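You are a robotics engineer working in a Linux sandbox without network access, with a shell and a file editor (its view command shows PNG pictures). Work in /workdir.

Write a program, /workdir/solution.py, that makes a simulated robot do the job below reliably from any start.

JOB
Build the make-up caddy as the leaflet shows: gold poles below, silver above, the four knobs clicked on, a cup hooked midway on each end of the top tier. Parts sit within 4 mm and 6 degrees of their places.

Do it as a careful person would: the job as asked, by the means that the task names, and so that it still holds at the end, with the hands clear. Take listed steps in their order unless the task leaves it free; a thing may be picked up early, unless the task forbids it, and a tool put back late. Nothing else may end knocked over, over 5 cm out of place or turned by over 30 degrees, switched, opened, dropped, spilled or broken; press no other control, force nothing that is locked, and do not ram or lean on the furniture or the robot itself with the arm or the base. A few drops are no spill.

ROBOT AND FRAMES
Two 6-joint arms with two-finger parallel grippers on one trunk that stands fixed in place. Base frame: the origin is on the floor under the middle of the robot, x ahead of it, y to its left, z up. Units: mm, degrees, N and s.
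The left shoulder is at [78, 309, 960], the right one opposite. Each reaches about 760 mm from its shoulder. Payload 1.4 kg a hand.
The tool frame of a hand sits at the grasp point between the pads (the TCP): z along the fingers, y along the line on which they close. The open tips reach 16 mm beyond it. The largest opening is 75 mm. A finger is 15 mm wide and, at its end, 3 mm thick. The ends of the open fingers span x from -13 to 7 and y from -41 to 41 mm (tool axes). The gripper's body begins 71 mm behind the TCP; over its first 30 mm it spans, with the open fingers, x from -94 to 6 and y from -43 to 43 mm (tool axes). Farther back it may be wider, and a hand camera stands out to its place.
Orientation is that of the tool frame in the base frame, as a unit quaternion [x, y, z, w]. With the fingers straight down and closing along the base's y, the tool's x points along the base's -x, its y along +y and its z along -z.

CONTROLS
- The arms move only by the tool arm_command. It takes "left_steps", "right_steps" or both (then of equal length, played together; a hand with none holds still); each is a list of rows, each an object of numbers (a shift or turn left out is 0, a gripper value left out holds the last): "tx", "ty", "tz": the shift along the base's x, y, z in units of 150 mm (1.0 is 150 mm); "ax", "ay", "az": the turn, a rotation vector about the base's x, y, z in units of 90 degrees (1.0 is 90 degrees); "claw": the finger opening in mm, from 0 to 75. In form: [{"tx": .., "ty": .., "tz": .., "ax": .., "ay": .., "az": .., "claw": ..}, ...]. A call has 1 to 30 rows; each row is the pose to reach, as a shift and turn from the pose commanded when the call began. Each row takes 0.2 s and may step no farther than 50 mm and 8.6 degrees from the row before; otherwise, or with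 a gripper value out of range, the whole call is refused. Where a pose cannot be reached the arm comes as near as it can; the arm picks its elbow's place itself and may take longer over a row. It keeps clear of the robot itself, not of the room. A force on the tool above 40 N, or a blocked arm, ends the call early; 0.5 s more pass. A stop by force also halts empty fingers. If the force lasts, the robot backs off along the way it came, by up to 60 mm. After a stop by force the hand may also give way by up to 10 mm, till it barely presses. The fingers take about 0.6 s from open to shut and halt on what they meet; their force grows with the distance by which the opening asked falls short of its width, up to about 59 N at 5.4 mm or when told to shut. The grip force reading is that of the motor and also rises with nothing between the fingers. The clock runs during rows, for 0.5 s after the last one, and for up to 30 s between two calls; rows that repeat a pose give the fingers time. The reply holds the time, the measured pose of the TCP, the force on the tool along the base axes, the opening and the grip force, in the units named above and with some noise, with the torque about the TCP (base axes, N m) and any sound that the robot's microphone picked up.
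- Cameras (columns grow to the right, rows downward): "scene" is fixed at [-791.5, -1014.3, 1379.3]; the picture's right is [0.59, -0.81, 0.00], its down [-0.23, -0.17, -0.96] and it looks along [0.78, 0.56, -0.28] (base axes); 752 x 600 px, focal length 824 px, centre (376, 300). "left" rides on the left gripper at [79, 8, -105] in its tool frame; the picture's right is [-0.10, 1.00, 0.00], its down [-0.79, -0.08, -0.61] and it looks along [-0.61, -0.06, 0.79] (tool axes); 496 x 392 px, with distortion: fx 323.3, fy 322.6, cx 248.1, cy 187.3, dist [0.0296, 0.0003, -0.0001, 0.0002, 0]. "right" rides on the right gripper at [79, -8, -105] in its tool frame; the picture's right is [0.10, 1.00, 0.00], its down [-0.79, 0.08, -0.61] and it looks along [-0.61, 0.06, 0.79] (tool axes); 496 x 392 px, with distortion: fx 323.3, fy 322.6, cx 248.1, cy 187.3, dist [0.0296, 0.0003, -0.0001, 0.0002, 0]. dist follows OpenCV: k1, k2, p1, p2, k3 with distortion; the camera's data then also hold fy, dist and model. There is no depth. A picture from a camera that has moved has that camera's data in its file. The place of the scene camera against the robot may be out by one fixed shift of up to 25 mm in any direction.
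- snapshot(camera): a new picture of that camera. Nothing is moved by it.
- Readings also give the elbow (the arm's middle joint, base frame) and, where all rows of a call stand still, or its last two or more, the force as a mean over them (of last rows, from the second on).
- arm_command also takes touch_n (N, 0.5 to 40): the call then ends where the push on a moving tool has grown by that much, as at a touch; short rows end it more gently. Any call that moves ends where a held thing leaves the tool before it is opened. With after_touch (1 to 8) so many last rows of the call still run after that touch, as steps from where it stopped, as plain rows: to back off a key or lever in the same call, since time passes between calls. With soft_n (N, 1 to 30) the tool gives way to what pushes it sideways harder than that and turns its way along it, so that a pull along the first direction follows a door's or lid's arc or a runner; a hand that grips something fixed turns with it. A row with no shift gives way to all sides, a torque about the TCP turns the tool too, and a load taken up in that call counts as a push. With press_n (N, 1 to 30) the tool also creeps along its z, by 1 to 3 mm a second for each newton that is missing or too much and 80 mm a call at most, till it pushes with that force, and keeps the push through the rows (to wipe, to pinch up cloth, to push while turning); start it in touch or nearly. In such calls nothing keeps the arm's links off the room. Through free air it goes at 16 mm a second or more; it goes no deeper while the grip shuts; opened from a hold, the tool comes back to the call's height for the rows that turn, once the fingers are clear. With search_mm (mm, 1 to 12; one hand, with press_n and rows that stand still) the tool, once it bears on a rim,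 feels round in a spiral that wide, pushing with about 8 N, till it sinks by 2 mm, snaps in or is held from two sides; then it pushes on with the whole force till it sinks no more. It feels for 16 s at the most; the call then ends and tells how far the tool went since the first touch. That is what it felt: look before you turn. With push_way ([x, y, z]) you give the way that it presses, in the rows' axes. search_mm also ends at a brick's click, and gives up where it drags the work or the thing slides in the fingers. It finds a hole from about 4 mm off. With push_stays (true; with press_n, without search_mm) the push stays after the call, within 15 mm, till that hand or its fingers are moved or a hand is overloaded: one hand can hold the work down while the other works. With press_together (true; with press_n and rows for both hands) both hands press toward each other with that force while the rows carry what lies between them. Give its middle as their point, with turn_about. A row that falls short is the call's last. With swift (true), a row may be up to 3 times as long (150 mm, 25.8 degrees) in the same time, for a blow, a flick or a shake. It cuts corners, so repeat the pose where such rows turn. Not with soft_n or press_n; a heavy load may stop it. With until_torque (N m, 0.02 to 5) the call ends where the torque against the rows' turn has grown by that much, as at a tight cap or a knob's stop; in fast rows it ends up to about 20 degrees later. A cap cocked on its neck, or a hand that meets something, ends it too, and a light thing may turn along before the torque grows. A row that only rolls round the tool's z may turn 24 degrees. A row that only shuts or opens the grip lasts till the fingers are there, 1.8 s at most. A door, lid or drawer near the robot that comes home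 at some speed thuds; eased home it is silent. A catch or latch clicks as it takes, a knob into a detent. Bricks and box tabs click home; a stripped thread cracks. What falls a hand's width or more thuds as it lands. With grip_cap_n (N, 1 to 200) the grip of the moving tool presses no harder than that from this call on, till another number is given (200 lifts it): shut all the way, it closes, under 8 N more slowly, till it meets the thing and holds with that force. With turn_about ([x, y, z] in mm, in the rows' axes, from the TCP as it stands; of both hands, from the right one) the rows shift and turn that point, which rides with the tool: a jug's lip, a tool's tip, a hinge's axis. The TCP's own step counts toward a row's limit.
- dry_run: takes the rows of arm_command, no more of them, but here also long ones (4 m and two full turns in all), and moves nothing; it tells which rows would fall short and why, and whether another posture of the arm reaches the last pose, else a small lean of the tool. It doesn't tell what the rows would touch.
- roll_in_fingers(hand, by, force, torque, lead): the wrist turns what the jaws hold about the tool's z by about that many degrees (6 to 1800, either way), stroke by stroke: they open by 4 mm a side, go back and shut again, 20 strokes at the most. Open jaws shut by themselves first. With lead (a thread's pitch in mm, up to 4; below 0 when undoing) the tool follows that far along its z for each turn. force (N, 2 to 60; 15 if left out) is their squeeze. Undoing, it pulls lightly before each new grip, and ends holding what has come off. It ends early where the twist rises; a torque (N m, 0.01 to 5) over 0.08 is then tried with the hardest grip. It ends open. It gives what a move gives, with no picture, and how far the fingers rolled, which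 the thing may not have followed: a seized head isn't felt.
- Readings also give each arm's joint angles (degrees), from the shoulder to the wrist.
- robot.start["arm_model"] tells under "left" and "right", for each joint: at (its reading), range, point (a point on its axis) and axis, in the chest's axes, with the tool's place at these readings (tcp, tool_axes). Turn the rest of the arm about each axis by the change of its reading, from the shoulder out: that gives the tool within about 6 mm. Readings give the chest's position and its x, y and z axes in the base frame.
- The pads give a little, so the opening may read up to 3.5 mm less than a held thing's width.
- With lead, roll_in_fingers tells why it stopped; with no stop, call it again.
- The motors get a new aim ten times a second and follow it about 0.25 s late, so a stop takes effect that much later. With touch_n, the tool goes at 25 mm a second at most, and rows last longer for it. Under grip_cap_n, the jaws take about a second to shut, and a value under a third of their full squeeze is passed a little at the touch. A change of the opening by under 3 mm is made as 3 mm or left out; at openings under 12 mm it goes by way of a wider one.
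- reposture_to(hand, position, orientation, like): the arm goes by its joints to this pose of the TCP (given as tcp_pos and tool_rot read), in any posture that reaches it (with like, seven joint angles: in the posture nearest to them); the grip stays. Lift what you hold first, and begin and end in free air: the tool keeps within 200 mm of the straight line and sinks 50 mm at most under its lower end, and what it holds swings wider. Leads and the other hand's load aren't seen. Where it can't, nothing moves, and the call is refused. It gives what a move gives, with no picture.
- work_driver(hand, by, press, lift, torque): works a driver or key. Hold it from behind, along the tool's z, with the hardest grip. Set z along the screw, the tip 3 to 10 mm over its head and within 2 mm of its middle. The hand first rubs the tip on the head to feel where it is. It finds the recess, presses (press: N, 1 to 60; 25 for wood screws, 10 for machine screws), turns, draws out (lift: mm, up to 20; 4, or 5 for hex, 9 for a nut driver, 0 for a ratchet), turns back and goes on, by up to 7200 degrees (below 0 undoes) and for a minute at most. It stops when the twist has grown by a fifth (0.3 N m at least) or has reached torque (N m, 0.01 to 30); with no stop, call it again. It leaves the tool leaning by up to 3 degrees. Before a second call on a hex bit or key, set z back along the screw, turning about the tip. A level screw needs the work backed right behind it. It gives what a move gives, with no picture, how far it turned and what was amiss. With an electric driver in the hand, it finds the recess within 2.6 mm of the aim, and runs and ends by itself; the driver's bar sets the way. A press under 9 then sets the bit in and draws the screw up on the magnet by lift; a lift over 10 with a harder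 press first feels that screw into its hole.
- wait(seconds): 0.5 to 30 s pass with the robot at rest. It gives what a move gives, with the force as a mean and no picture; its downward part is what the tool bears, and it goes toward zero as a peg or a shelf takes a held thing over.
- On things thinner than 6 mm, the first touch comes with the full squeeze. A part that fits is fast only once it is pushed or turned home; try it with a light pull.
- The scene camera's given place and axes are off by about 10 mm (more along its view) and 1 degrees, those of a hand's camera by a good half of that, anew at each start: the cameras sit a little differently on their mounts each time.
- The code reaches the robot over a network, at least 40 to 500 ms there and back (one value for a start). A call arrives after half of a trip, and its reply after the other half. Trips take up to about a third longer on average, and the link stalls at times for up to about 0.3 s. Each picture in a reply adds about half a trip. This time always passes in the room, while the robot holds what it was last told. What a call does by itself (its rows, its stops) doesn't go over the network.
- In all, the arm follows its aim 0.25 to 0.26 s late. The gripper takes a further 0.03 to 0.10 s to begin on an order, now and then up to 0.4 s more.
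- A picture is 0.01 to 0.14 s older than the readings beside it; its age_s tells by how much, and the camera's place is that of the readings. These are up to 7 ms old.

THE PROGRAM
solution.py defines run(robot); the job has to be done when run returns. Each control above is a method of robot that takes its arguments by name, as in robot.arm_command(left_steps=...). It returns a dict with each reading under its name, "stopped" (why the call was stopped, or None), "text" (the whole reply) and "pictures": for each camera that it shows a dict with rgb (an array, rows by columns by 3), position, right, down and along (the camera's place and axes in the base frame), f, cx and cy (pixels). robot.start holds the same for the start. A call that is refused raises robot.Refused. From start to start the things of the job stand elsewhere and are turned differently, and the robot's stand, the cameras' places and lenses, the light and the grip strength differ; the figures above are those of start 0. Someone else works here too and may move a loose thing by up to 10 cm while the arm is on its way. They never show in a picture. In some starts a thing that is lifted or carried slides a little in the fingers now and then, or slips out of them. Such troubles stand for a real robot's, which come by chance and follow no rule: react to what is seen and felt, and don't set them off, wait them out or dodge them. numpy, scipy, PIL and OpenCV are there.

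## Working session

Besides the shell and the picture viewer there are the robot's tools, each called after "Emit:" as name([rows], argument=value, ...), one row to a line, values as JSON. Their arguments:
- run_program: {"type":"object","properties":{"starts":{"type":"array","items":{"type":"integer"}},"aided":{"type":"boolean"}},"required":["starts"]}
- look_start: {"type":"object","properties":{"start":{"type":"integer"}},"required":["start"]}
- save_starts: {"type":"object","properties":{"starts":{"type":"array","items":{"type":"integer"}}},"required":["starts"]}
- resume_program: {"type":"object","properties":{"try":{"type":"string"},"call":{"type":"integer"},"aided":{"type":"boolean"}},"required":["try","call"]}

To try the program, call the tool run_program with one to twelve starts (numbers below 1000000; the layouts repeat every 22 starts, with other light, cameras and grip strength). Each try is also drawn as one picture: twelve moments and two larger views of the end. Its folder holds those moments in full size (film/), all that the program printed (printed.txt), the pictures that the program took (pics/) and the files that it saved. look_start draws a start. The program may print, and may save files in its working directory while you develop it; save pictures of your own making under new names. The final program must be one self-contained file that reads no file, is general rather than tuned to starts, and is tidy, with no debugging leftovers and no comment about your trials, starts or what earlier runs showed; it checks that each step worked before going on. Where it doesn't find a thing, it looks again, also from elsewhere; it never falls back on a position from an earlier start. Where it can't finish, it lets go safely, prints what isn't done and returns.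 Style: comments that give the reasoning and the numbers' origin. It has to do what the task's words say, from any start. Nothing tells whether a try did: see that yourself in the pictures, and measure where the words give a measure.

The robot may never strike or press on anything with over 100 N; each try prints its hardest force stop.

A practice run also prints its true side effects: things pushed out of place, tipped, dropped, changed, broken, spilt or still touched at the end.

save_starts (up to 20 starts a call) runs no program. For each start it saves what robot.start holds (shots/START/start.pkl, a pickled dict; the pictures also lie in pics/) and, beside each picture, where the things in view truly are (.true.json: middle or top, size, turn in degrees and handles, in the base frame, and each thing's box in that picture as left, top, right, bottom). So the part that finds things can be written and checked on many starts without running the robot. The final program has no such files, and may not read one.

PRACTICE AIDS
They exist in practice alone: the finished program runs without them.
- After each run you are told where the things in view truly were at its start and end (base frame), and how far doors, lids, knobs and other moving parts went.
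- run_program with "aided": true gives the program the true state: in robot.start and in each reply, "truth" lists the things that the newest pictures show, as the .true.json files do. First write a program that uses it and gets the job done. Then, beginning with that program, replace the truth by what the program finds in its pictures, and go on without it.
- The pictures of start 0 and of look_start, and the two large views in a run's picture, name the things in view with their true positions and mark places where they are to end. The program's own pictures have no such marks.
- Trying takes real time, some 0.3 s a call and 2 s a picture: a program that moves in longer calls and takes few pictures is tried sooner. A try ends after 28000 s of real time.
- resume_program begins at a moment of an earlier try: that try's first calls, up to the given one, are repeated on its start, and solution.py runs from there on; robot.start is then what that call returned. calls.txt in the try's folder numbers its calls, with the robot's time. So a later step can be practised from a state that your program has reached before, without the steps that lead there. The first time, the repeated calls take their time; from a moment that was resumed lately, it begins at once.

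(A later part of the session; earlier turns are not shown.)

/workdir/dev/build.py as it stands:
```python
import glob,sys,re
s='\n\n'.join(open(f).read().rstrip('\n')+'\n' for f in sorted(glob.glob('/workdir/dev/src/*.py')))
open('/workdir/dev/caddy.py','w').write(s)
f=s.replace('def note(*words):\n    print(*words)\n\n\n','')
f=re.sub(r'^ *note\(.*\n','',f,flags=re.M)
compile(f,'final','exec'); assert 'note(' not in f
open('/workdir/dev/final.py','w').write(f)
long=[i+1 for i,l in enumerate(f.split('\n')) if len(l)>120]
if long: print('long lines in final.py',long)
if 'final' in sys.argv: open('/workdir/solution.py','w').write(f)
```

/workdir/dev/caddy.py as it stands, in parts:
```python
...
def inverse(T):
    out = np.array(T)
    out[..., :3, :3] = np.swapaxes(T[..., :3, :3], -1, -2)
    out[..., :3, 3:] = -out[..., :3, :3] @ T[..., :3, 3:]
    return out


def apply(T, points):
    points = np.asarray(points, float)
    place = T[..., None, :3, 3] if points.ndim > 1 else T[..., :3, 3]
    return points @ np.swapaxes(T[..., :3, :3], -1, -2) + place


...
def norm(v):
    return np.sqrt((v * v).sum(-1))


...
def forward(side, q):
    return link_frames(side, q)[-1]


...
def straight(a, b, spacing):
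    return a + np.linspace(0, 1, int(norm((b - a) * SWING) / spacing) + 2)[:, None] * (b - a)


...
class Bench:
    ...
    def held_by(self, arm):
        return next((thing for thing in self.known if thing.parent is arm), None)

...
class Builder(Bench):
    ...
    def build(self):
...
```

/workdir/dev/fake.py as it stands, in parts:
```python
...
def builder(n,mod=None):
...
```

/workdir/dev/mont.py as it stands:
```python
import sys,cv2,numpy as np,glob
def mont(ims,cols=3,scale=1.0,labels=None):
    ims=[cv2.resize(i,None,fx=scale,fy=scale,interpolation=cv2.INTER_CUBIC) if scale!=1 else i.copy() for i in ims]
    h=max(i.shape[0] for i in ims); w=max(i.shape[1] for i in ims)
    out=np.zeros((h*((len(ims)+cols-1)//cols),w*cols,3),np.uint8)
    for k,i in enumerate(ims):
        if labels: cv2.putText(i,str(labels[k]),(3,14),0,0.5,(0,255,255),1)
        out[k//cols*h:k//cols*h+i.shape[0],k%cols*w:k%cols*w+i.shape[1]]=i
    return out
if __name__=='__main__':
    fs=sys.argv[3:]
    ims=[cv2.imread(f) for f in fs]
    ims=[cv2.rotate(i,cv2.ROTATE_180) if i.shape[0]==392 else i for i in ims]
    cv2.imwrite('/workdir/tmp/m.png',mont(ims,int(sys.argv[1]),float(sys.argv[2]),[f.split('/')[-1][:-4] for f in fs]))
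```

```bash
cd /workdir; ls; d=$(ls -d runs/020*/ 2>/dev/null || ls -d */020* ); echo $d; ls $d | head -30; cat dev/pm.py | head -40
```

```text
dev
pics
runs
shots
solution.py
start0
tmp
runs/020_start101/ runs/020_start20/ runs/020_start202/ runs/020_start21/ runs/020_start303/ runs/020_start404/ runs/020_start606/ runs/020_start707/ runs/020_start808/ runs/020_start909/
runs/020_start101/:
calls.txt
film
film.png
pics
printed.txt
solution.py

runs/020_start20/:
calls.txt
film
film.png
pics
printed.txt
solution.py

runs/020_start202/:
calls.txt
film
film.png
pics
printed.txt
solution.py

runs/020_start21/:
calls.txt
film
film.png
pics
printed.txt
"""pm.py RUN START : lists snapshots ; pm.py RUN START cols scale calls... : montage"""
import glob,json,subprocess,sys
P='/workdir/runs/%s_start%s/'%tuple(sys.argv[1:3])
pics=sorted(glob.glob(P+'pics/*.png'),key=lambda p:int(p.split('/')[-1].split('_')[0]))[3:]
snaps=[l.split() for l in open(P+'calls.txt') if 'snapshot' in l]
m={int(s[0]):(p,float(s[1])) for s,p in zip(snaps,pics)}
def info(k):
    import numpy as np
    j=json.load(open(m[k][0][:-3]+'json')); C=np.array(j['position']); R=np.array([j['right'],j['down'],j['along']]).T
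    s=1 if 'left' in m[k][0] else -1; M=np.array([[-0.0974*s,0.9952,0],[-0.787,-0.077*s,-0.612],[-0.609,-0.0598*s,0.7907]]).T
    return C-R@M.T@np.array([79.3,7.9*s,-104.6])
if sys.argv[3]=='l':
    print(' '.join('%d%s(%d,%d,%d)'%(k,m[k][0].split('_')[-1][0],*info(k)) for k in m if int(sys.argv[4])<=k<=int(sys.argv[5]) and (len(sys.argv)<7 or info(k)[2]<float(sys.argv[6]))))
else: subprocess.run(['python3','/workdir/dev/mont.py',sys.argv[3],sys.argv[4]]+[m[int(k)][0] for k in sys.argv[5:]])
```

```bash
cd /workdir; cat runs/020_start707/printed.txt | head -40; head -5 runs/020_start707/calls.txt; wc -l runs/020_start*/calls.txt; python3 dev/pm.py 020 707 l 380 700; for s in 202 606 21; do echo == $s; cat runs/020_start$s/printed.txt | head -40; done
```

```text
silver pole 3: the silver pole slipped out of the left hand
silver pole 4: no grasp brings the silver pole to its place
silver pole 4: no grasp brings the silver pole to its place
silver pole 4: the grip missed the silver pole
silver pole 4: the silver pole does not sit right
silver pole 4: the grip missed the silver pole
silver pole 4: no grasp brings the silver pole to its place
silver pole 2: no grasp brings the silver pole to its place
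silver pole 1: the silver pole does not go home
silver pole 1: the hand does not get down to the silver pole
silver pole 1: the silver pole has moved
silver pole 1: the grip missed the silver pole
silver pole 1: the hand does not get down to the silver pole
silver pole 1: the grip missed the silver pole
silver pole 1: the hand does not get down to the silver pole
silver pole 1: the hand does not get down to the silver pole
silver pole 2: no grasp brings the silver pole to its place
silver pole 2: no grasp brings the silver pole to its place
silver pole 2: no grasp brings the silver pole to its place
lower tier: the base is not where it was
base: no base is to be found
base: no base is to be found
base: no base is to be found
base: no base is to be found
Not done: base, gold pole 1, gold pole 2, gold pole 3, gold pole 4, lower tier, silver pole 1, silver pole 2, silver pole 3, silver pole 4, upper tier, knob 1, knob 2, knob 3, knob 4, cup 1, cup 2
1 0.1 s dry_run
2 2.3 s arm_command
3 3.9 s arm_command
4 3.9 s snapshot
5 5.5 s arm_command
  1218 runs/020_start101/calls.txt
  1193 runs/020_start20/calls.txt
  2176 runs/020_start202/calls.txt
   953 runs/020_start21/calls.txt
  2110 runs/020_start303/calls.txt
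   949 runs/020_start404/calls.txt
  1237 runs/020_start606/calls.txt
  2780 runs/020_start707/calls.txt
  1170 runs/020_start808/calls.txt
   972 runs/020_start909/calls.txt
 14758 total
382r(408,-290,822) 388r(409,-291,857) 391l(407,10,999) 394r(478,-85,981) 395l(408,11,999) 400l(408,10,999) 401r(480,-85,949) 404l(408,10,999) 405r(479,-85,940) 414r(481,-85,977) 415l(408,10,999) 421l(398,-192,874) 426l(399,-192,832) 436l(401,-192,871) 440r(410,-17,989) 445l(466,92,985) 446r(270,-430,1010) 451l(466,91,956) 452r(270,-430,1010) 455l(465,92,955) 456r(392,3,994) 459l(466,92,946) 460r(392,3,994) 470l(468,90,987) 471r(392,4,994) 476l(402,-240,871) 481l(405,-243,835) 488l(405,-243,871) 493r(259,45,990) 499l(388,264,950) 502l(261,241,879) 505l(308,394,905) 510l(308,114,899) 515r(428,10,924) 520l(453,72,989) 523l(368,69,933) 526l(342,1,950) 531r(437,-34,959) 536l(443,56,966) 539l(332,-14,962) 542l(266,80,958) 545l(332,192,847) 548r(295,-25,866) 551l(427,176,834) 554l(411,49,947) 559l(310,42,977) 562l(387,-42,1010) 565l(587,240,873) 568l(514,303,871) 571l(607,361,844) 575r(401,-138,864) 580r(400,-138,823) 586r(402,-140,859) 589l(286,211,1001) 592r(374,80,983) 593l(286,211,1001) 598l(286,211,1001) 599r(375,79,950) 603l(286,211,1001) 604r(374,79,941) 607l(286,211,1001) 608r(373,80,945) 618r(372,79,984) 619l(286,211,1001) 622l(445,273,887) 625l(545,449,875) 628l(474,332,918) 631l(564,284,941) 634l(600,383,890) 639l(550,194,863) 644l(423,133,1013) 647l(335,166,976) 650l(248,195,903) 653l(321,354,965) 656l(403,551,962) 659l(517,318,943) 662l(470,39,930) 665l(270,20,981) 669r(448,-381,943) 672r(528,-146,965) 677r(529,-185,933) 680r(259,-184,1014) 683l(278,-12,967) 686l(411,28,953) 689l(368,-72,995) 692l(363,-24,975) 695r(491,-210,962) 698l(473,24,948)
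== 202
lower tier: the tier slipped out of the left hand
knob 2: the knob is not where it was
knob 2: the knob is not where it was
knob 2: the knob is not where it was
knob 2: the knob is not where it was
knob 2: the knob is not where it was
knob 2: the hand does not get down to the knob
knob 3: the hand does not get down to the knob
knob 3: the hand does not get down to the knob
knob 3: the hand does not get down to the knob
knob 3: the hand does not get down to the knob
knob 3: the left arm was stopped: stopped in row 8 (left hand): the force on the tool passed its limit at 50 N (the readings are from after the stop); the commanded pose is now the measured one
knob 4: the knob does not go home
knob 4: the knob does not go home
knob 4: the knob does not go home
knob 4: the knob does not go home
The caddy is built.
== 606
upper tier: the tier slipped out of the left hand
knob 4: the left arm was held back from the robot itself
cup 1: no grasp brings the cup to its place
cup 1: no grasp brings the cup to its place
cup 1: no grasp brings the cup to its place
The caddy is built.
== 21
base: the base slipped out of the right hand
The caddy is built.
```

View /workdir/runs/020_start707/film.png

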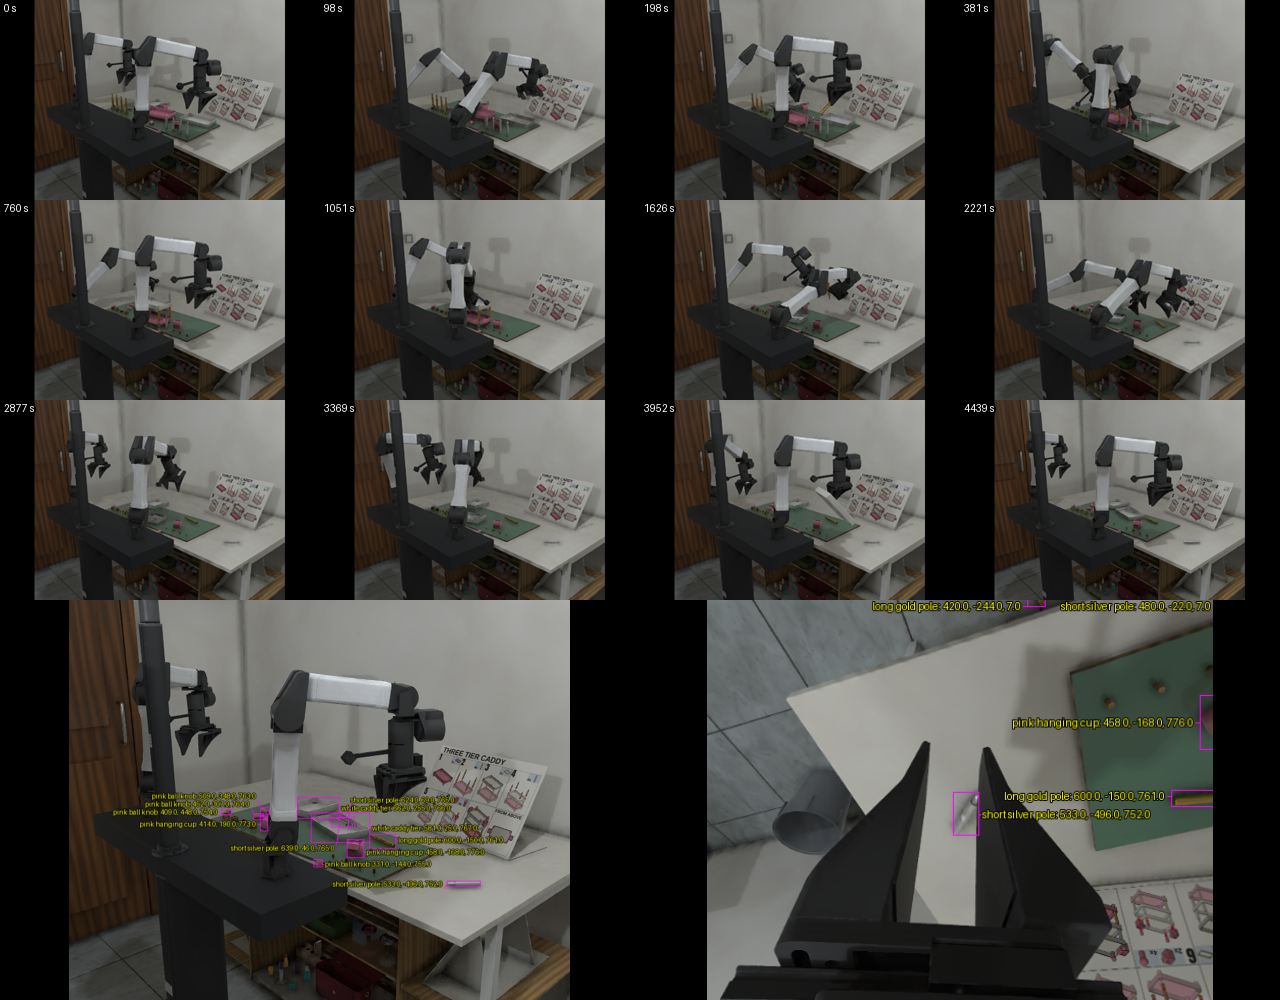

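```bash
cd /workdir/dev; cat fake.py; cat ed.py; sed -n 1,60p sim.py
```

```text
"""kinematic stand-in for planning tests: no pictures, things stay as believed"""
from runner import *
from caddy import *
import caddy
class Fake:
    Refused=ValueError
    def __init__(s):
        s.T={h:shift(270,440*d,985)@DOWN for h,d in SIDES.items()}; s.w={h:75 for h in SIDES}; s.t=0; s.n=0; s.start=s.reply(); s.gw=0
    def reply(s):
        r=dict(stopped=None,text='',time_s=s.t)
        for h,T in s.T.items(): r.update({h+'_tcp_pos':T[:3,3],h+'_tool_rot':Rotation.from_matrix(T[:3,:3]).as_quat(),h+'_gripper_width':s.w[h],h+'_ft_force':[0,0,0]})
        return r
    def dry_run(s,**k): return dict(text='')
    def arm_command(s,left_steps=None,right_steps=None,**k):
        for h,rows in (('left',left_steps),('right',right_steps)):
            if rows:
                assert len(rows)<=30
                T0=P0=s.T[h]
                for r in rows:
                    T=stepped(T0,np.array([r[a] for a in('tx','ty','tz','ax','ay','az')])*[150,150,150,90,90,90]); d=step_between(P0,T); P0=T
                    assert norm(d[:3])<=50 and norm(d[3:])<=8.6,d
                    s.w[h]=r.get('claw',s.w[h]) or s.gw
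                s.T[h]=T; s.t+=.9+.2*len(rows); s.n+=1
        return s.reply()
LAY=pickle.load(open('/workdir/tmp/layouts.pkl','rb'))
def truth_pose(t):
    k=truth_kind(t); x,y,z=t['centre']
    floor=754 if z-{BASE:21,TIER:13,CUP:22,KNOB:10}.get(k,0)>749 else 745
    if k is KNOB: return k,shift(x,y,floor)@turn(Z,t['yaw']-90)@resting_poses(k)[0]
    if k is CUP: return k,shift(x,y,floor)@turn(Z,t['yaw']+90)@resting_poses(k)[-1 if t['tilt']>60 else 0]
    return k,shift(x,y,754)@turn(Z,t['yaw'])
def builder(n,mod=None):
    F=Fake(); b=Builder(F); L=LAY[int(n)%100]; b.floor=745; rng=np.random.default_rng(int(n))
    g=np.array([t['centre'][:2] for t in L if 'gold' in t['name']]); s=np.array([t['centre'][:2] for t in L if 'silver' in t['name']])
    m=[t for t in L if 'board' in t['name']]
    if m: yaw=(m[0]['yaw']+180)%180-90; b.mat.guess.T=shift(*m[0]['centre'][:2],754)@turn(Z,yaw)@shift(-5)
    else: d=g.mean(0)-s.mean(0); b.mat.guess.T=shift(*(g.mean(0)+s.mean(0))/2,754)@turn(Z,np.degrees(np.arctan2(-d[0],d[1])))@shift(115)
    for t in L:
        if truth_kind(t) in(BASE,TIER,CUP,KNOB) and (int(n)<100 or truth_kind(t) in (BASE,TIER)):
            k,T=truth_pose(t); p=next(p for p in b.missing() if p.kind is k); p.put(b.mat,T,0,0); b.known.append(p)
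    for p in b.missing():
        for _ in range(3000):
            T=b.mat.T@shift(rng.uniform(-165,165),rng.uniform(-370,370))@turn(Z,rng.uniform(0,360))@resting_poses(p.kind)[0]; pts=apply(T,p.kind.skin[::10])
            if b.space().distance(pts,0.).min()>14 and all(cv2.pointPolygonTest(cv2.convexHull(apply(o.T,o.kind.shape.points)[:,:2].astype(np.float32)),tuple(T[:2,3]),False)<0 for o in b.known[1:]): break
        p.put(b.mat,T,0,0); b.known.append(p)
    for a in b.arms: a.mount.T=inverse(SHORTER)@a.mount.T; a.lens=View(dict(rgb=np.zeros((392,496,3),np.float32),f=323.3,fy=322.6,cx=248.1,cy=187.3,dist=[.03]),np.float32(1),[a.mount],[x for l,x in arm_blocks(a.side,75) if l==6])
    b.look=b.view=b.look_at_joint=lambda *a,**k:None; b.settle=lambda v,t:{x:1 for x in t}; b.survey=b.inspect=lambda:None
    def search(a): b.suspect=None
    b.search=search
    def push(arm,place,tool,height): b.servo(arm,tool(0),0); b.heard='snap'; return True
    b.push_home=push
    def pick(m,p=b.pick): F.gw=m.grasp.width; p(m)
    b.pick=pick
    return b,F
if __name__=='__main__':
  v='-v' in sys.argv
  for n in [a for a in sys.argv[1:] if a!='-v']:
    b,F=builder(n); print('#',n,b.mat.T[:2,3].round(),end=' '); t0=time.process_time(); rec=[]
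    def note(*w):
        rec.append(w)
        if v and w[0].strip() in('site','prepare','direct','detour','==','watch'): print(*map(fmt,w),end='\n' if w[0] in('site','  watch') else ' ')
    caddy.note=note
    b.build(); b.finish()
    print('site',b.site[:2,3].round(),'filled',len(b.filled),'fail',dict(b.failures),'detours',sum(w[0]==' detour' for w in rec),'worst direct',fmt(sorted([min(w[1]) for w in rec if w[0]==' direct' and min(w[1])<99])[-3:]),'watch',fmt(sorted(w[1] for w in rec if w[0]=='  watch')[:3]),'time %.0f cpu %.0f'%(F.t,time.process_time()-t0),flush=True)
def sub(p,*pairs):
    p='/workdir/dev/src/'+p; s=open(p).read()
    for a,b in zip(pairs[::2],pairs[1::2]):
        assert a in s,(p,a); s=s.replace(a,b)
    open(p,'w').write(s)
def between(p,a,b,new):
    p='/workdir/dev/src/'+p; s=open(p).read(); i=s.index(a); j=s.index(b,i+1) if b else len(s)
    open(p,'w').write(s[:i]+new+s[j:])
"""crude offline world with rendered pictures: finds crashes in rarely used code. usage: sim.py layout [fault@event ...]"""
from fake import *
COL={BASE:(200,110,135),KNOB:(200,110,135),CUP:(200,110,135),TIER:(215,215,212),GOLD:(180,135,45),HOLDER:(130,100,55),PEG:(130,100,55),SILVER:(170,172,178),MAT:(55,92,64)}
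class Sim:
    class Refused(Exception): pass
    def __init__(s,n,faults=()):
        b,_=builder(n); s.rng=np.random.default_rng(int(n)); s.obj=[dict(k=t.kind,T=t.T,hand=None,place=None) for t in b.known]; s.mat=b.mat.T
        s.cmd={h:shift(270,440*d,985)@DOWN for h,d in SIDES.items()}; s.T=dict(s.cmd); s.w={h:75. for h in SIDES}; s.F={h:0 for h in SIDES}
        s.off={h:s.rng.normal(size=6)*[.3,.3,.3,2.5,1,1.5] for h in SIDES}; s.mount={h:inverse(SHORTER)@camera_mount(d)@twist(s.rng.normal(size=6)*[3,3,3,.3,.3,.3]) for h,d in SIDES.items()}
        s.t=0; s.heard=''; s.start=s.reply(); s.faults=list(faults); s.count=collections.Counter()
    def tool(s,h):
        sh=shift(*shoulder(SIDES[h])); T=forward(SIDES[h],backward(SIDES[h],s.T[h])+s.off[h]); x,y,_=T[:3,3]-sh[:3,3]
        return sh@shift(4.2*s.off[h][3])@STAND@turn(X,-SAG*y)@turn(Y,SAG*x)@inverse(sh)@T@SHORTER
    def reply(s):
        r=dict(stopped=None,text='',time_s=s.t,heard=s.heard); s.heard=''
        for h,T in s.T.items(): r.update({h+'_tcp_pos':T[:3,3],h+'_tool_rot':Rotation.from_matrix(T[:3,:3]).as_quat(),h+'_gripper_width':s.w[h],h+'_ft_force':[0,0,s.F[h]]})
        return r
    def dry_run(s,**k):
        one=len(next(iter(k.values())))==1 and max(s.F.values())>3; s.count['dry']+=one
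        return dict(text='would meet' if one and 'meet@x' in s.faults and s.count['dry']==1 else '')
    def goals(s,o):
        base=next(x for x in s.obj if x['k'] is BASE); taken={x['place'] for x in s.obj}|{'base'}
        for p in PLACES.values():
            for flip in (0,180):
                if p.kind is o['k'] and p.carrier in taken:
                    G=base['T']@turn(Z,flip)@pose_in_caddy(p)
                    if not any(x is not o and x['k'] is o['k'] and norm(x['T'][:3,3]-G[:3,3])<5 for x in s.obj): yield p,G
    def support(s,o):
        for p,G in s.goals(o):
            d=o['T'][:3,3]-G[:3,3]
            if norm(d[:2])<12 and d[2]>-40: return (d[2],p,G) if norm(d[:2])<2.5+(o['k'] is CUP)*4 else (d[2]-p.depth,None,None)
        return apply(o['T'],o['k'].skin)[:,2].min()-754,None,None
    def fall(s,o,rest=None,kick=0):
        k=o['k']; m=apply(o['T'],k.shape.middle)+kick*unit(s.rng.normal(size=3)); R=resting_poses(k); o['hand']=o['place']=None
        c=shift(m[0],m[1],754)@turn(Z,np.arange(0,360,2))[:,None]@np.array(R[1:] if k in(GOLD,SILVER) else R[:1] if rest is None else [R[rest]]); c=c.reshape(-1,4,4)
        sc=c[:,:3,2]@o['T'][:3,2]+(c[:,:3,0]@o['T'][:3,0] if k in(BASE,TIER,CUP) else 0)
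        o['T']=c[sc.argmax()]
        if kick:
            tree=cKDTree(np.concatenate([apply(y['T'],y['k'].skin) for y in s.obj[1:] if y is not o]))
            for j in range(999):
                o['T']=shift(*s.rng.normal(size=2)*j*.5)@c[s.rng.integers(len(c))]
                if tree.query(apply(o['T'],k.skin))[0].min()>3 and o['T'][0,3]>230: break
    def event(s,name,o):
        key=name+'-'+o['k'].name.split()[0]; s.count[key]+=1
        for f in s.faults:
            what,when=f.split('@')
            if when==key+str(s.count[key]):
                print('FAULT',f); caddy.note('FAULT',f); h=o['hand']
                if what=='drop': s.fall(o,kick=25); s.w[h]=0
                if what=='dropside': s.fall(o,2,25); s.w[h]=0
                if what=='slide': o['rel']=shift(3,0,4+8)@turn(Y,12)@shift(z=-8)@o['rel']
                if what=='swivel': o['rel']=shift(z=10)@turn(Y,70)@shift(z=-10)@o['rel']
                if what=='vanish': s.obj=[x for x in s.obj if x is not o]; s.w[h]=0
                if what.startswith('move'):
                    c=[x for x in s.obj if x['k'].name==what[4:] and not x['hand'] and not x['place']]; x=c[0]
                    for _ in range(500):
                        D=shift(*s.rng.uniform(-70,70,2))@shift(*x['T'][:3,3])@turn(Z,s.rng.uniform(-20,20))@shift(*-x['T'][:3,3])
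                        group=[x]+[y for y in s.obj if y['place'] and x['k'] is BASE]
                        tree=cKDTree(np.concatenate([apply(y['T'],y['k'].skin) for y in s.obj[1:] if not any(y is g for g in group) and y['k'] is not PEG]))
                        if tree.query(apply(D@x['T'],x['k'].skin))[0].min()>12 and norm(apply(D,x['T'][:3,3])-x['T'][:3,3])>30: break
```

```bash
cd /workdir/dev; sed -n 60,260p sim.py; cat src/30_filter.py | sed -n 55,105p
```

```text
                        if tree.query(apply(D@x['T'],x['k'].skin))[0].min()>12 and norm(apply(D,x['T'][:3,3])-x['T'][:3,3])>30: break
                    for y in group: y['T']=D@y['T']
    def arm_command(s,left_steps=None,right_steps=None,**kw):
        h,rows=('left',left_steps) if left_steps else ('right',right_steps); assert len(rows)<=30
        T0=P0=s.cmd[h]
        for r in rows:
            T=stepped(T0,np.array([r[a] for a in('tx','ty','tz','ax','ay','az')])*[150,150,150,90,90,90]); d=step_between(P0,T); P0=T
            assert norm(d[:3])<=50 and norm(d[3:])<=8.6,d
        was,pressed=s.T[h],s.F[h]>3; s.cmd[h]=T; s.T[h]=shift(*s.rng.normal(size=3)*.3)@T; s.F[h]=0; s.t+=.9+.2*len(rows); claw=rows[-1].get('claw')
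        o=next((o for o in s.obj if o['hand']==h),None)
        if o and pressed and T[2,3]<was[2,3]-2: s.T[h]=shift(z=T[2,3]-was[2,3])@was
        if o and len(rows)>6 and not pressed: s.event('carry',o)
        if o and o['hand']:
            o['T']=s.tool(h)@o['rel']; gap,p,G=s.support(o)
            if gap<0 and not(o['k'] in(GOLD,SILVER) and gap<-15):
                s.T[h]=shift(z=-gap)@s.T[h]; s.F[h]=-gap*.9; o['T']=s.tool(h)@o['rel']
                if p and o['k'] is KNOB and s.F[h]>14 and not o.get('snap'): o['snap']=1; s.heard='snap'
            if claw:
                gap,p,G=s.support(o); o['hand']=None; s.w[h]=claw
                if p and gap<p.depth: o['T']=nearest_likeness(o['k'],G,o['T']); o['place']=p.name
                else: s.fall(o)
        elif claw is not None:
            was,s.w[h]=s.w[h],claw
            for o in s.obj if claw==0 else ():
                if o['k'] in(MAT,HOLDER,PEG): continue
                p=apply(inverse(s.tool(h))@o['T'],o['k'].skin); p=p[(p[:,2]<16)&(p[:,2]>-10)&(p[:,0]<7)&(p[:,0]>-7+(p[:,2]-16)*.9)&(abs(p[:,1])<was/2)]
                if len(p)>3:
                    s.w[h]=max(np.ptp(p[:,1])-.8,2); o['hand']=h; o['place']=None; o['rel']=shift(y=-(p[:,1].max()+p[:,1].min())/2)@inverse(s.tool(h))@o['T']; s.event('grip',o); break
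        r=s.reply()
        if 'meet@x' in s.faults and s.count['dry'] in(2,4) and s.F[h]>(9 if s.count['dry']==2 else 14): r['text']='would meet'
        return r
    def snapshot(s,camera):
        s.t+=1
        if camera=='scene': return dict(truth=None)
        C=s.tool(camera)@s.mount[camera]; Ci=inverse(C); im=np.full((784,992,3),150,np.uint8); faces=[]
        def px(p): xy=p[:,:2]/p[:,2:]; return (([248.1,187.3]+[323.3,322.6]*xy*(1+.03*np.minimum((xy*xy).sum(1,keepdims=True),1.5)))*2+.5)*8
        def poly(p,col):
            p=np.concatenate([a+np.linspace(0,1,12 if norm(a-b)>60 else 2)[:,None]*(b-a) for a,b in zip(p,np.roll(p,1,0))]+[a+np.linspace(0,1,40)[:,None]*(b-a) for a,b in zip(p,np.roll(p,1,0)) if a[2]<12 or b[2]<12]); p=p[p[:,2]>12]
            if len(p)>2: cv2.fillConvexPoly(im,cv2.convexHull(np.clip(px(p),-6e4,6e4).astype(np.int32)),[float(x) for x in col],shift=3)
        for x,y in itertools.product(range(-4,4),range(-10,10)): poly(apply(Ci@s.mat,np.array([[0,0,0],[1,0,0],[1,1,0],[0,1,0]])*[40.2,38.2,0]+[x*40,y*38,0]),COL[MAT])
        items=[(o['k'].shape,o['T'],COL[o['k']]) for o in s.obj[1:]]+[(FINGERS[d].shape,s.tool(h)@shift(y=d*s.w[h]/2),(35,35,35)) for h in SIDES for d in(1,-1)]
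        for sh,T,col in items:
            S=Ci@T; P=apply(S,sh.points)
            if P[:,2].max()<12: continue
            for f in np.flatnonzero(sh.facing(inverse(S)[:3,3])):
                q=P[sh.faces[f]]; n=T[:3,:3]@unit(sh.normals[f]); shade=np.array(col)*(.72+.25*n[2]+.1*n[0]+.06*n[1])
                m=int(norm(q[1]-q[0])/25)+1
                for j in range(m):
                    a,b=j/m,(j+1.02)/m; r=np.array([q[0]+a*(q[1]-q[0]),q[0]+b*(q[1]-q[0]),q[3]+b*(q[2]-q[3]),q[3]+a*(q[2]-q[3])])
                    if r[:,2].min()>12: faces.append((norm(r.mean(0))+25*(n[2]>.9 and sh.radius>100 and norm(q[2]-q[1])>30),r,shade))
        for _,r,col in sorted(faces,key=lambda f:-f[0]): cv2.fillConvexPoly(im,px(r).astype(np.int32),[float(x) for x in col],shift=3)
        rgb=np.clip(cv2.GaussianBlur(cv2.resize(im,None,fx=.5,fy=.5,interpolation=cv2.INTER_AREA),(0,0),.6)+s.rng.normal(size=(392,496,3))*1.5,0,255).astype(np.uint8)
        G=s.T[camera]@camera_mount(SIDES[camera])
        return dict(time_s=s.t,pictures={camera:dict(rgb=rgb,f=323.3,fy=322.6,cx=248.1,cy=187.3,dist=[.03],position=G[:3,3],right=G[:3,0],down=G[:3,1],along=G[:3,2])})
if __name__=='__main__':
    d='/workdir/tmp/sim_'+sys.argv[1]; shutil.rmtree(d,True); os.makedirs(d); os.chdir(d); caddy.note=lambda *a:None
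    S=Sim(sys.argv[1],sys.argv[2:]); whole(S,max_t=9000,max_cpu=1500,max_fail=50,dump=False); print('placed',sum(bool(o['place']) for o in S.obj),'held',[o['k'].name for o in S.obj if o['hand']])

    def loosen(self, covariance):
        self.belief.P[self.slot, self.slot] += covariance


def end_of(chain):
    T = np.eye(4)
    for link in chain:
        T = T @ (link.T if isinstance(link, Guess) else link)
    return T


class Thing:
    """A part, posed in the frame of what carries it: the mat, a hand or another part."""

    def __init__(self, belief, kind, parent, T, covariance):
        self.kind, self.parent, self.guess = kind, parent, Guess(belief, T, covariance)
        self.seated = False         # whether it is home in its parent, so that they move as one

    def chain(self):
        return (self.parent.chain() if self.parent else []) + [self.guess]

    @property
    def T(self):
        return end_of(self.chain())

    @property
    def middle(self):
        return apply(self.T, self.kind.shape.middle)

    def doubt(self, along, about, frame=None):
        """A covariance along and about a frame's axes; by default the base's axes through the middle."""
        to_own = adjoint(inverse(self.T) @ (shift(*self.middle) if frame is None else frame))
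        return to_own @ spread(along, about) @ to_own.T

    def loosen(self, *doubt):
        self.guess.loosen(self.doubt(*doubt))

    def put(self, parent, T, *doubt):
        """Starts anew at T, carried by this parent."""
        self.parent = parent
        self.guess.reset(inverse(parent.T) @ T, spread(0, 0))
        self.loosen(*doubt)

    def root(self):
        """What moves when this thing is pushed. A cup slides along the wall that it hangs on."""
        return self.parent.root() if self.seated and self.kind is not CUP else self

    def rides_on(self, other):
        return self is other or self.parent is other or (
            isinstance(self.parent, Thing) and self.parent.rides_on(other))
```

```bash
cd /workdir/dev; cat > t71.py <<'E'
from fake import *
orig=caddy.find_path
for n in sys.argv[1:]:
    b,F=builder(n); caddy.note=lambda *w:None; t0=time.process_time(); out=[]
    def fp(arm,space,goal,load=None,room=15.):
        t=time.process_time(); p=orig(arm,space,goal,load,room)
        if load is not None:
            if p is None: out.append('%s NONE'%b.held_by(arm).kind.name); return p
            P=np.concatenate([forward(arm.side,straight(a,c,10))[:,:3,3] for a,c in itertools.pairwise(p)]); M=apply(inverse(b.mat.T),P)
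            out.append('%s %s n%d ends %d %d min %d zmax %d len %d t%.1f'%(b.held_by(arm).kind.name,arm.name[0],len(p),M[0,0],M[-1,0],M[:,0].min(),P[:,2].max(),norm(np.diff(P,axis=0)).sum(),time.process_time()-t))
        return p
    caddy.find_path=fp
    b.build(); print('#',n,len(b.filled),dict(b.failures),'cpu',round(time.process_time()-t0),'t',round(F.t)); print('\n'.join(out),flush=True)
E
python3 build.py; (python3 t71.py 3 > ../tmp/t71a.txt 2>&1 &) ; python3 t71.py 17 > ../tmp/t71b.txt 2>&1; sleep 5; paste ../tmp/t71a.txt ../tmp/t71b.txt | column -t -s$'\t'
```

```text
long lines in final.py [1878]
bash: column: command not found
```

```bash
cd /workdir; cat tmp/t71a.txt tmp/t71b.txt; python3 dev/pm.py 020 707 4 0.62 488 493 499 502 505 510 515 520
```

```text
# 3 17 {} cpu 63 t 764
knob l n3 ends -132 -6 min -132 zmax 862 len 441 t0.2
base l n3 ends -58 -140 min -140 zmax 869 len 116 t0.1
gold pole r n2 ends -116 -258 min -258 zmax 1010 len 820 t0.0
gold pole r n2 ends -258 -34 min -258 zmax 1010 len 458 t0.0
gold pole l n3 ends -117 -34 min -117 zmax 947 len 375 t0.1
gold pole l n3 ends -116 -129 min -129 zmax 918 len 288 t0.2
gold pole r n3 ends -116 -258 min -258 zmax 1033 len 940 t0.5
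gold pole r n3 ends -258 -128 min -258 zmax 1009 len 483 t0.2
tier r n3 ends 115 -77 min -77 zmax 1001 len 411 t0.2
silver pole r n2 ends -117 -33 min -117 zmax 985 len 261 t0.0
silver pole NONE
silver pole l n3 ends -118 -33 min -118 zmax 1041 len 388 t0.6
silver pole l n4 ends -117 -215 min -215 zmax 1050 len 939 t2.8
silver pole l n2 ends -215 -128 min -215 zmax 1009 len 386 t0.0
silver pole r n3 ends -116 -130 min -131 zmax 986 len 138 t0.2
tier l n3 ends 159 -20 min -20 zmax 1057 len 487 t0.4
knob r n3 ends -8 -36 min -36 zmax 1026 len 349 t0.4
knob l n3 ends -6 -31 min -31 zmax 1026 len 367 t0.1
knob l n3 ends -46 -127 min -127 zmax 1027 len 402 t0.2
knob l n4 ends -69 -134 min -134 zmax 1039 len 697 t0.9
cup l n3 ends 136 -8 min -8 zmax 869 len 371 t0.1
cup l n2 ends 4 -77 min -77 zmax 1013 len 325 t0.0
cup r n3 ends -41 -77 min -77 zmax 1012 len 201 t0.1
# 17 17 {} cpu 58 t 798
knob r n3 ends -145 -33 min -145 zmax 860 len 157 t0.1
base l n3 ends -19 -160 min -160 zmax 882 len 209 t0.1
gold pole r n2 ends -116 -310 min -310 zmax 1010 len 716 t0.0
gold pole r n2 ends -310 -53 min -310 zmax 1010 len 461 t0.0
gold pole l n3 ends -116 -54 min -116 zmax 918 len 253 t0.1
gold pole l n3 ends -116 -150 min -178 zmax 918 len 229 t0.2
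gold pole r n3 ends -116 -310 min -310 zmax 1077 len 881 t1.0
gold pole r n2 ends -310 -149 min -310 zmax 1009 len 422 t0.0
tier r n3 ends 66 -97 min -97 zmax 979 len 462 t3.3
silver pole r n3 ends -117 -53 min -117 zmax 985 len 364 t0.2
silver pole l n5 ends -117 -53 min -257 zmax 1004 len 677 t2.9
silver pole r n3 ends -117 -149 min -149 zmax 1010 len 526 t0.4
silver pole r n2 ends -117 -150 min -150 zmax 985 len 221 t0.0
tier l n3 ends 97 26 min 26 zmax 869 len 147 t0.1
tier l n4 ends 109 -95 min -95 zmax 1016 len 455 t4.0
knob r n3 ends -33 -52 min -52 zmax 1025 len 269 t0.1
knob r n4 ends -192 -58 min -226 zmax 1091 len 510 t1.9
knob r n4 ends -47 -146 min -146 zmax 1068 len 546 t2.1
knob l n4 ends -10 -154 min -154 zmax 1086 len 547 t1.7
cup l n3 ends -47 -33 min -47 zmax 877 len 157 t0.1
cup l n2 ends -22 -96 min -96 zmax 1012 len 225 t0.0
cup r n3 ends -38 -99 min -99 zmax 999 len 290 t0.2
```

View /workdir/tmp/m.png

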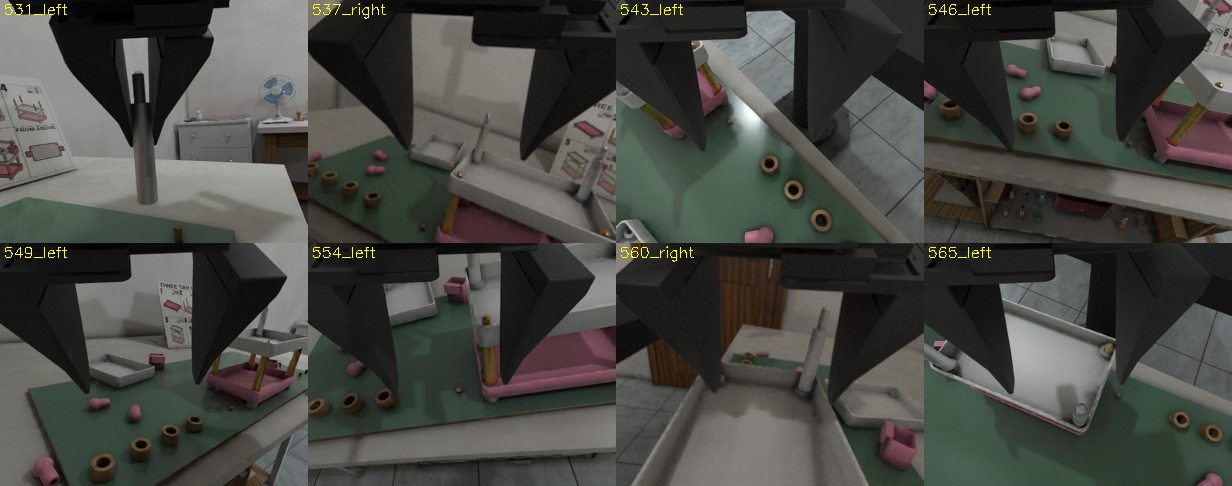

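```bash
cd /workdir; python3 dev/pm.py 020 202 l 900 2200; cat runs/020_start202/calls.txt | sed -n '900p;1200p;1500p;1800p;2170p'
```

```text
902r(337,-100,904) 905r(565,-152,927) 908r(342,102,998) 911r(306,115,943) 914r(332,133,910) 917l(588,310,815) 923l(585,308,781) 930l(583,311,812) 933l(589,301,820) 937l(588,302,796) 947l(586,296,819) 950r(370,60,1013) 955l(485,85,1040) 956r(370,60,1013) 961l(484,83,1015) 962r(370,60,1013) 966l(485,85,1003) 967r(370,60,1013) 970l(484,85,1003) 971r(344,90,1037) 974l(484,85,1003) 975r(374,71,1025) 993l(484,83,1016) 994r(374,71,1025) 996l(485,83,1014) 997r(374,71,1025) 1001l(486,84,1005) 1002r(374,71,1025) 1003l(486,84,1005) 1004r(374,71,1025) 1022l(485,84,1020) 1023r(374,71,1025) 1025l(486,82,1018) 1026r(374,71,1025) 1029l(486,82,1018) 1030r(379,52,1034) 1033l(486,82,1018) 1034r(370,74,1048) 1038r(314,82,942) 1041r(359,-23,1010) 1044r(443,-23,1021) 1047r(391,-114,997) 1050r(512,-157,904) 1053r(306,-20,888) 1056r(311,111,894) 1059r(353,185,892) 1064r(349,147,969) 1067r(446,-32,1058) 1070l(478,78,1049) 1071r(446,-32,1058) 1074r(448,-99,1019) 1077r(509,-150,949) 1082r(476,-20,1024) 1087r(341,28,995) 1090r(256,118,903) 1093r(357,-145,916) 1096r(320,102,888) 1099r(329,100,972) 1102r(349,193,897) 1105r(458,-18,1045) 1108l(477,75,1047) 1109r(458,-18,1045) 1112r(408,-66,1006) 1117r(444,-8,997) 1120r(297,102,946) 1123r(405,40,1024) 1126r(533,-139,946) 1129r(288,-38,910) 1132r(310,91,884) 1135r(324,122,945) 1138r(352,181,882) 1141l(536,310,816) 1146l(536,308,779) 1153l(542,309,815) 1156l(539,306,817) 1160l(537,306,791) 1172l(519,151,951) 1175l(353,120,1026) 1178l(472,140,988) 1181l(461,383,969) 1184l(358,298,972) 1187l(297,55,932) 1190l(281,-130,967) 1193r(346,-361,944) 1198r(374,-198,967) 1201r(539,-302,968) 1204r(566,-309,950) 1207r(399,-566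,1002) 1210l(522,308,878) 1213l(550,221,829) 1218r(394,236,866) 1224l(535,301,843) 1228l(537,299,817) 1236l(539,301,837) 1239r(399,21,1024) 1242l(488,79,1038) 1243r(399,21,1024) 1247l(486,79,1012) 1248r(399,21,1024) 1252l(487,81,1005) 1253r(399,21,1023) 1256l(486,83,1003) 1257r(399,21,1024) 1273l(486,82,1040) 1274r(399,21,1024) 1277l(439,338,798) 1281l(437,342,776) 1289l(501,386,886) 1292l(483,353,943) 1295l(412,239,937) 1298l(361,417,886) 1301r(366,200,868) 1304r(305,210,874) 1308l(439,342,801) 1313l(436,340,777) 1321l(504,380,902) 1324l(411,448,990) 1327l(477,192,997) 1332l(388,182,994) 1335l(372,132,1003) 1338l(307,-54,983) 1341r(381,-468,904) 1344r(502,-397,964) 1347r(434,-255,940) 1350r(327,-253,1016) 1353l(263,167,996) 1356r(583,-190,900) 1359l(413,152,867) 1362l(520,187,874) 1365l(551,103,883) 1368l(428,269,802) 1371l(436,346,838) 1374l(317,309,845) 1378l(438,341,800) 1383l(436,343,777) 1391l(499,226,928) 1394l(502,345,889) 1397l(390,436,873) 1400l(325,357,889) 1403l(289,256,898) 1410r(381,202,870) 1414l(438,340,800) 1418l(437,341,779) 1427l(479,289,966) 1432l(446,31,1009) 1435l(315,-109,987) 1438l(468,41,1012) 1441l(577,157,948) 1444l(427,414,947) 1447l(269,287,949) 1450l(293,93,969) 1453r(301,-462,969) 1456r(454,-510,970) 1459r(498,-225,947) 1462r(310,-340,946) 1467l(283,114,953) 1470l(381,118,1028) 1473l(490,257,883) 1476l(313,307,903) 1479r(386,-34,997) 1482r(287,-39,875) 1485l(437,324,894) 1488r(374,221,839) 1491l(477,369,803) 1494l(466,414,843) 1499l(496,321,869) 1506l(393,274,826) 1510l(440,339,803) 1514l(437,341,779) 1523l(437,340,800) 1526r(304,36,1030) 1531l(388,82,1032) 1532r(304,36,1030) 1536l(388,80,1007) 1537r(304,36,1030) 1540l(387,81,997) 1541r(304,36,1030) 1543l(387,82,995) 1544r(304,36,1029) 1553l(387,81,1005) 1554r(304,36,1029) 1555l(387,81,1005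) 1556r(304,36,1030) 1560l(387,82,996) 1561r(304,36,1030) 1575l(388,81,1030) 1576r(304,36,1030) 1580r(573,-197,824) 1584r(570,-197,797) 1590r(570,-197,818) 1593r(513,-177,819) 1599r(509,-178,778) 1605r(510,-176,820) 1608r(512,-176,819) 1612r(510,-176,797) 1620r(512,-178,819) 1623r(479,-177,822) 1628r(479,-178,781) 1634r(481,-181,818) 1637r(484,-175,819) 1641r(483,-177,791) 1647r(484,-179,814) 1650r(526,-206,817) 1655r(526,-206,780) 1660r(527,-204,813) 1663r(525,-207,817) 1667r(525,-207,793) 1675r(526,-207,818) 1679l(436,-20,1033) 1682r(390,-99,1027) 1683l(436,-19,1033) 1687l(436,-19,1033) 1688r(392,-96,1005) 1691l(436,-19,1033) 1692r(392,-96,998) 1697r(394,-97,1010) 1698l(435,-19,1033) 1700l(435,-19,1033) 1701r(391,-96,1005) 1705l(435,-19,1033) 1706r(392,-97,997) 1717r(389,-98,1007) 1718l(435,-19,1032) 1721l(435,-20,1032) 1722r(389,-96,1006) 1726l(435,-20,1032) 1727r(388,-95,996) 1729l(435,-19,1032) 1730r(387,-95,996) 1733l(435,-20,1032) 1734r(385,-94,995) 1742r(376,-91,1004) 1743l(435,-20,1032) 1745l(435,-20,1032) 1746r(379,-87,1003) 1750l(435,-20,1032) 1751r(377,-85,993) 1760l(435,-20,1032) 1763r(388,-98,1025) 1764l(435,-20,1032) 1768l(435,-20,1032) 1769r(386,-103,999) 1775r(386,-103,1002) 1776l(435,-20,1032) 1778l(435,-20,1032) 1779r(386,-101,1001) 1783l(435,-20,1032) 1784r(385,-100,996) 1788r(387,-105,1000) 1789l(435,-20,1032) 1791l(435,-20,1032) 1792r(386,-106,999) 1798r(385,-108,1001) 1799l(435,-20,1032) 1801l(435,-20,1032) 1802r(384,-106,1000) 1810r(511,-166,825) 1815r(512,-167,784) 1821r(515,-168,824) 1824r(513,-168,815) 1828r(512,-169,792) 1837r(514,-170,817) 1840l(322,-47,1043) 1843r(389,-102,1025) 1844l(321,-47,1043) 1848l(321,-47,1043) 1849r(389,-102,1004) 1853l(321,-47,1043) 1854r(389,-101,998) 1859r(399,-108,1004) 1860l(321,-47,1043) 1862l(321,-47,1043) 1863r(397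,-110,1005) 1867l(321,-47,1043) 1868r(396,-107,1000) 1872r(398,-107,1007) 1873l(321,-47,1043) 1875l(322,-47,1043) 1876r(396,-109,1007) 1880l(322,-47,1043) 1881r(396,-109,1000) 1884l(322,-47,1043) 1885r(397,-107,1000) 1890r(400,-109,1008) 1891l(322,-47,1043) 1893l(322,-47,1043) 1894r(397,-107,1008) 1897l(281,-64,1064) 1898r(397,-107,1007) 1901l(324,-37,1052) 1902r(397,-107,1007) 1906l(324,-37,1052) 1907r(398,-105,996) 1924l(324,-38,1052) 1927r(394,-102,1028) 1928l(324,-38,1052) 1932l(324,-38,1052) 1933r(393,-98,1003) 1936l(324,-38,1052) 1937r(392,-99,996) 1945r(391,-99,1008) 1946l(324,-38,1052) 1948l(324,-38,1052) 1949r(391,-100,1006) 1953l(324,-38,1052) 1954r(390,-98,998) 1965r(394,-103,1006) 1966l(324,-38,1052) 1968l(324,-38,1052) 1969r(390,-100,1005) 1973l(324,-38,1052) 1974r(389,-98,998) 1986r(391,-102,1008) 1987l(324,-38,1052) 1989l(324,-38,1052) 1990r(389,-101,1006) 1994l(324,-38,1052) 1995r(389,-101,998) 2009l(281,-92,1055) 2012r(392,-103,1029) 2013l(281,-93,1055) 2017l(281,-93,1055) 2018r(392,-103,1007) 2022l(281,-93,1055) 2023r(393,-102,997) 2026l(281,-93,1055) 2027r(391,-102,998) 2029l(281,-93,1055) 2030r(391,-102,997) 2050r(393,-103,1011) 2051l(282,-93,1055) 2054l(282,-93,1055) 2055r(392,-103,1002) 2059l(282,-93,1055) 2060r(392,-104,994) 2071r(393,-103,1027) 2072l(282,-93,1055) 2076l(577,160,844) 2080l(580,161,814) 2086l(581,161,839) 2090r(357,39,1044) 2093l(439,116,1012) 2094r(357,39,1044) 2098l(436,113,991) 2099r(358,39,1044) 2103l(436,106,982) 2104r(358,38,1044) 2114l(439,103,1013) 2115r(358,39,1043) 2119r(397,-353,833) 2123r(396,-354,805) 2129r(396,-353,830) 2133l(327,-73,1092) 2136r(454,-137,1004) 2137l(327,-73,1092) 2141l(327,-73,1092) 2142r(451,-135,980) 2146l(327,-73,1092) 2147r(450,-128,971) 2156r(452,-125,1003) 2157l(327,-73,1092) 2163r(325,-104,1060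) 2166r(428,-197,1070) 2169l(410,166,1050) 2172l(334,75,1102)
900 1229.8 s dry_run
1200 1764.5 s arm_command
1500 2290.3 s dry_run
1800 2673.8 s arm_command
2170 3163.4 s dry_run
```

```bash
cd /workdir; python3 dev/pm.py 020 202 5 0.6 917 923 930 933 937 947 955 956 966 974 975 1003 1004 1033 1034 1141 1146 1153 1160 1228
```

```text
(no output)
```

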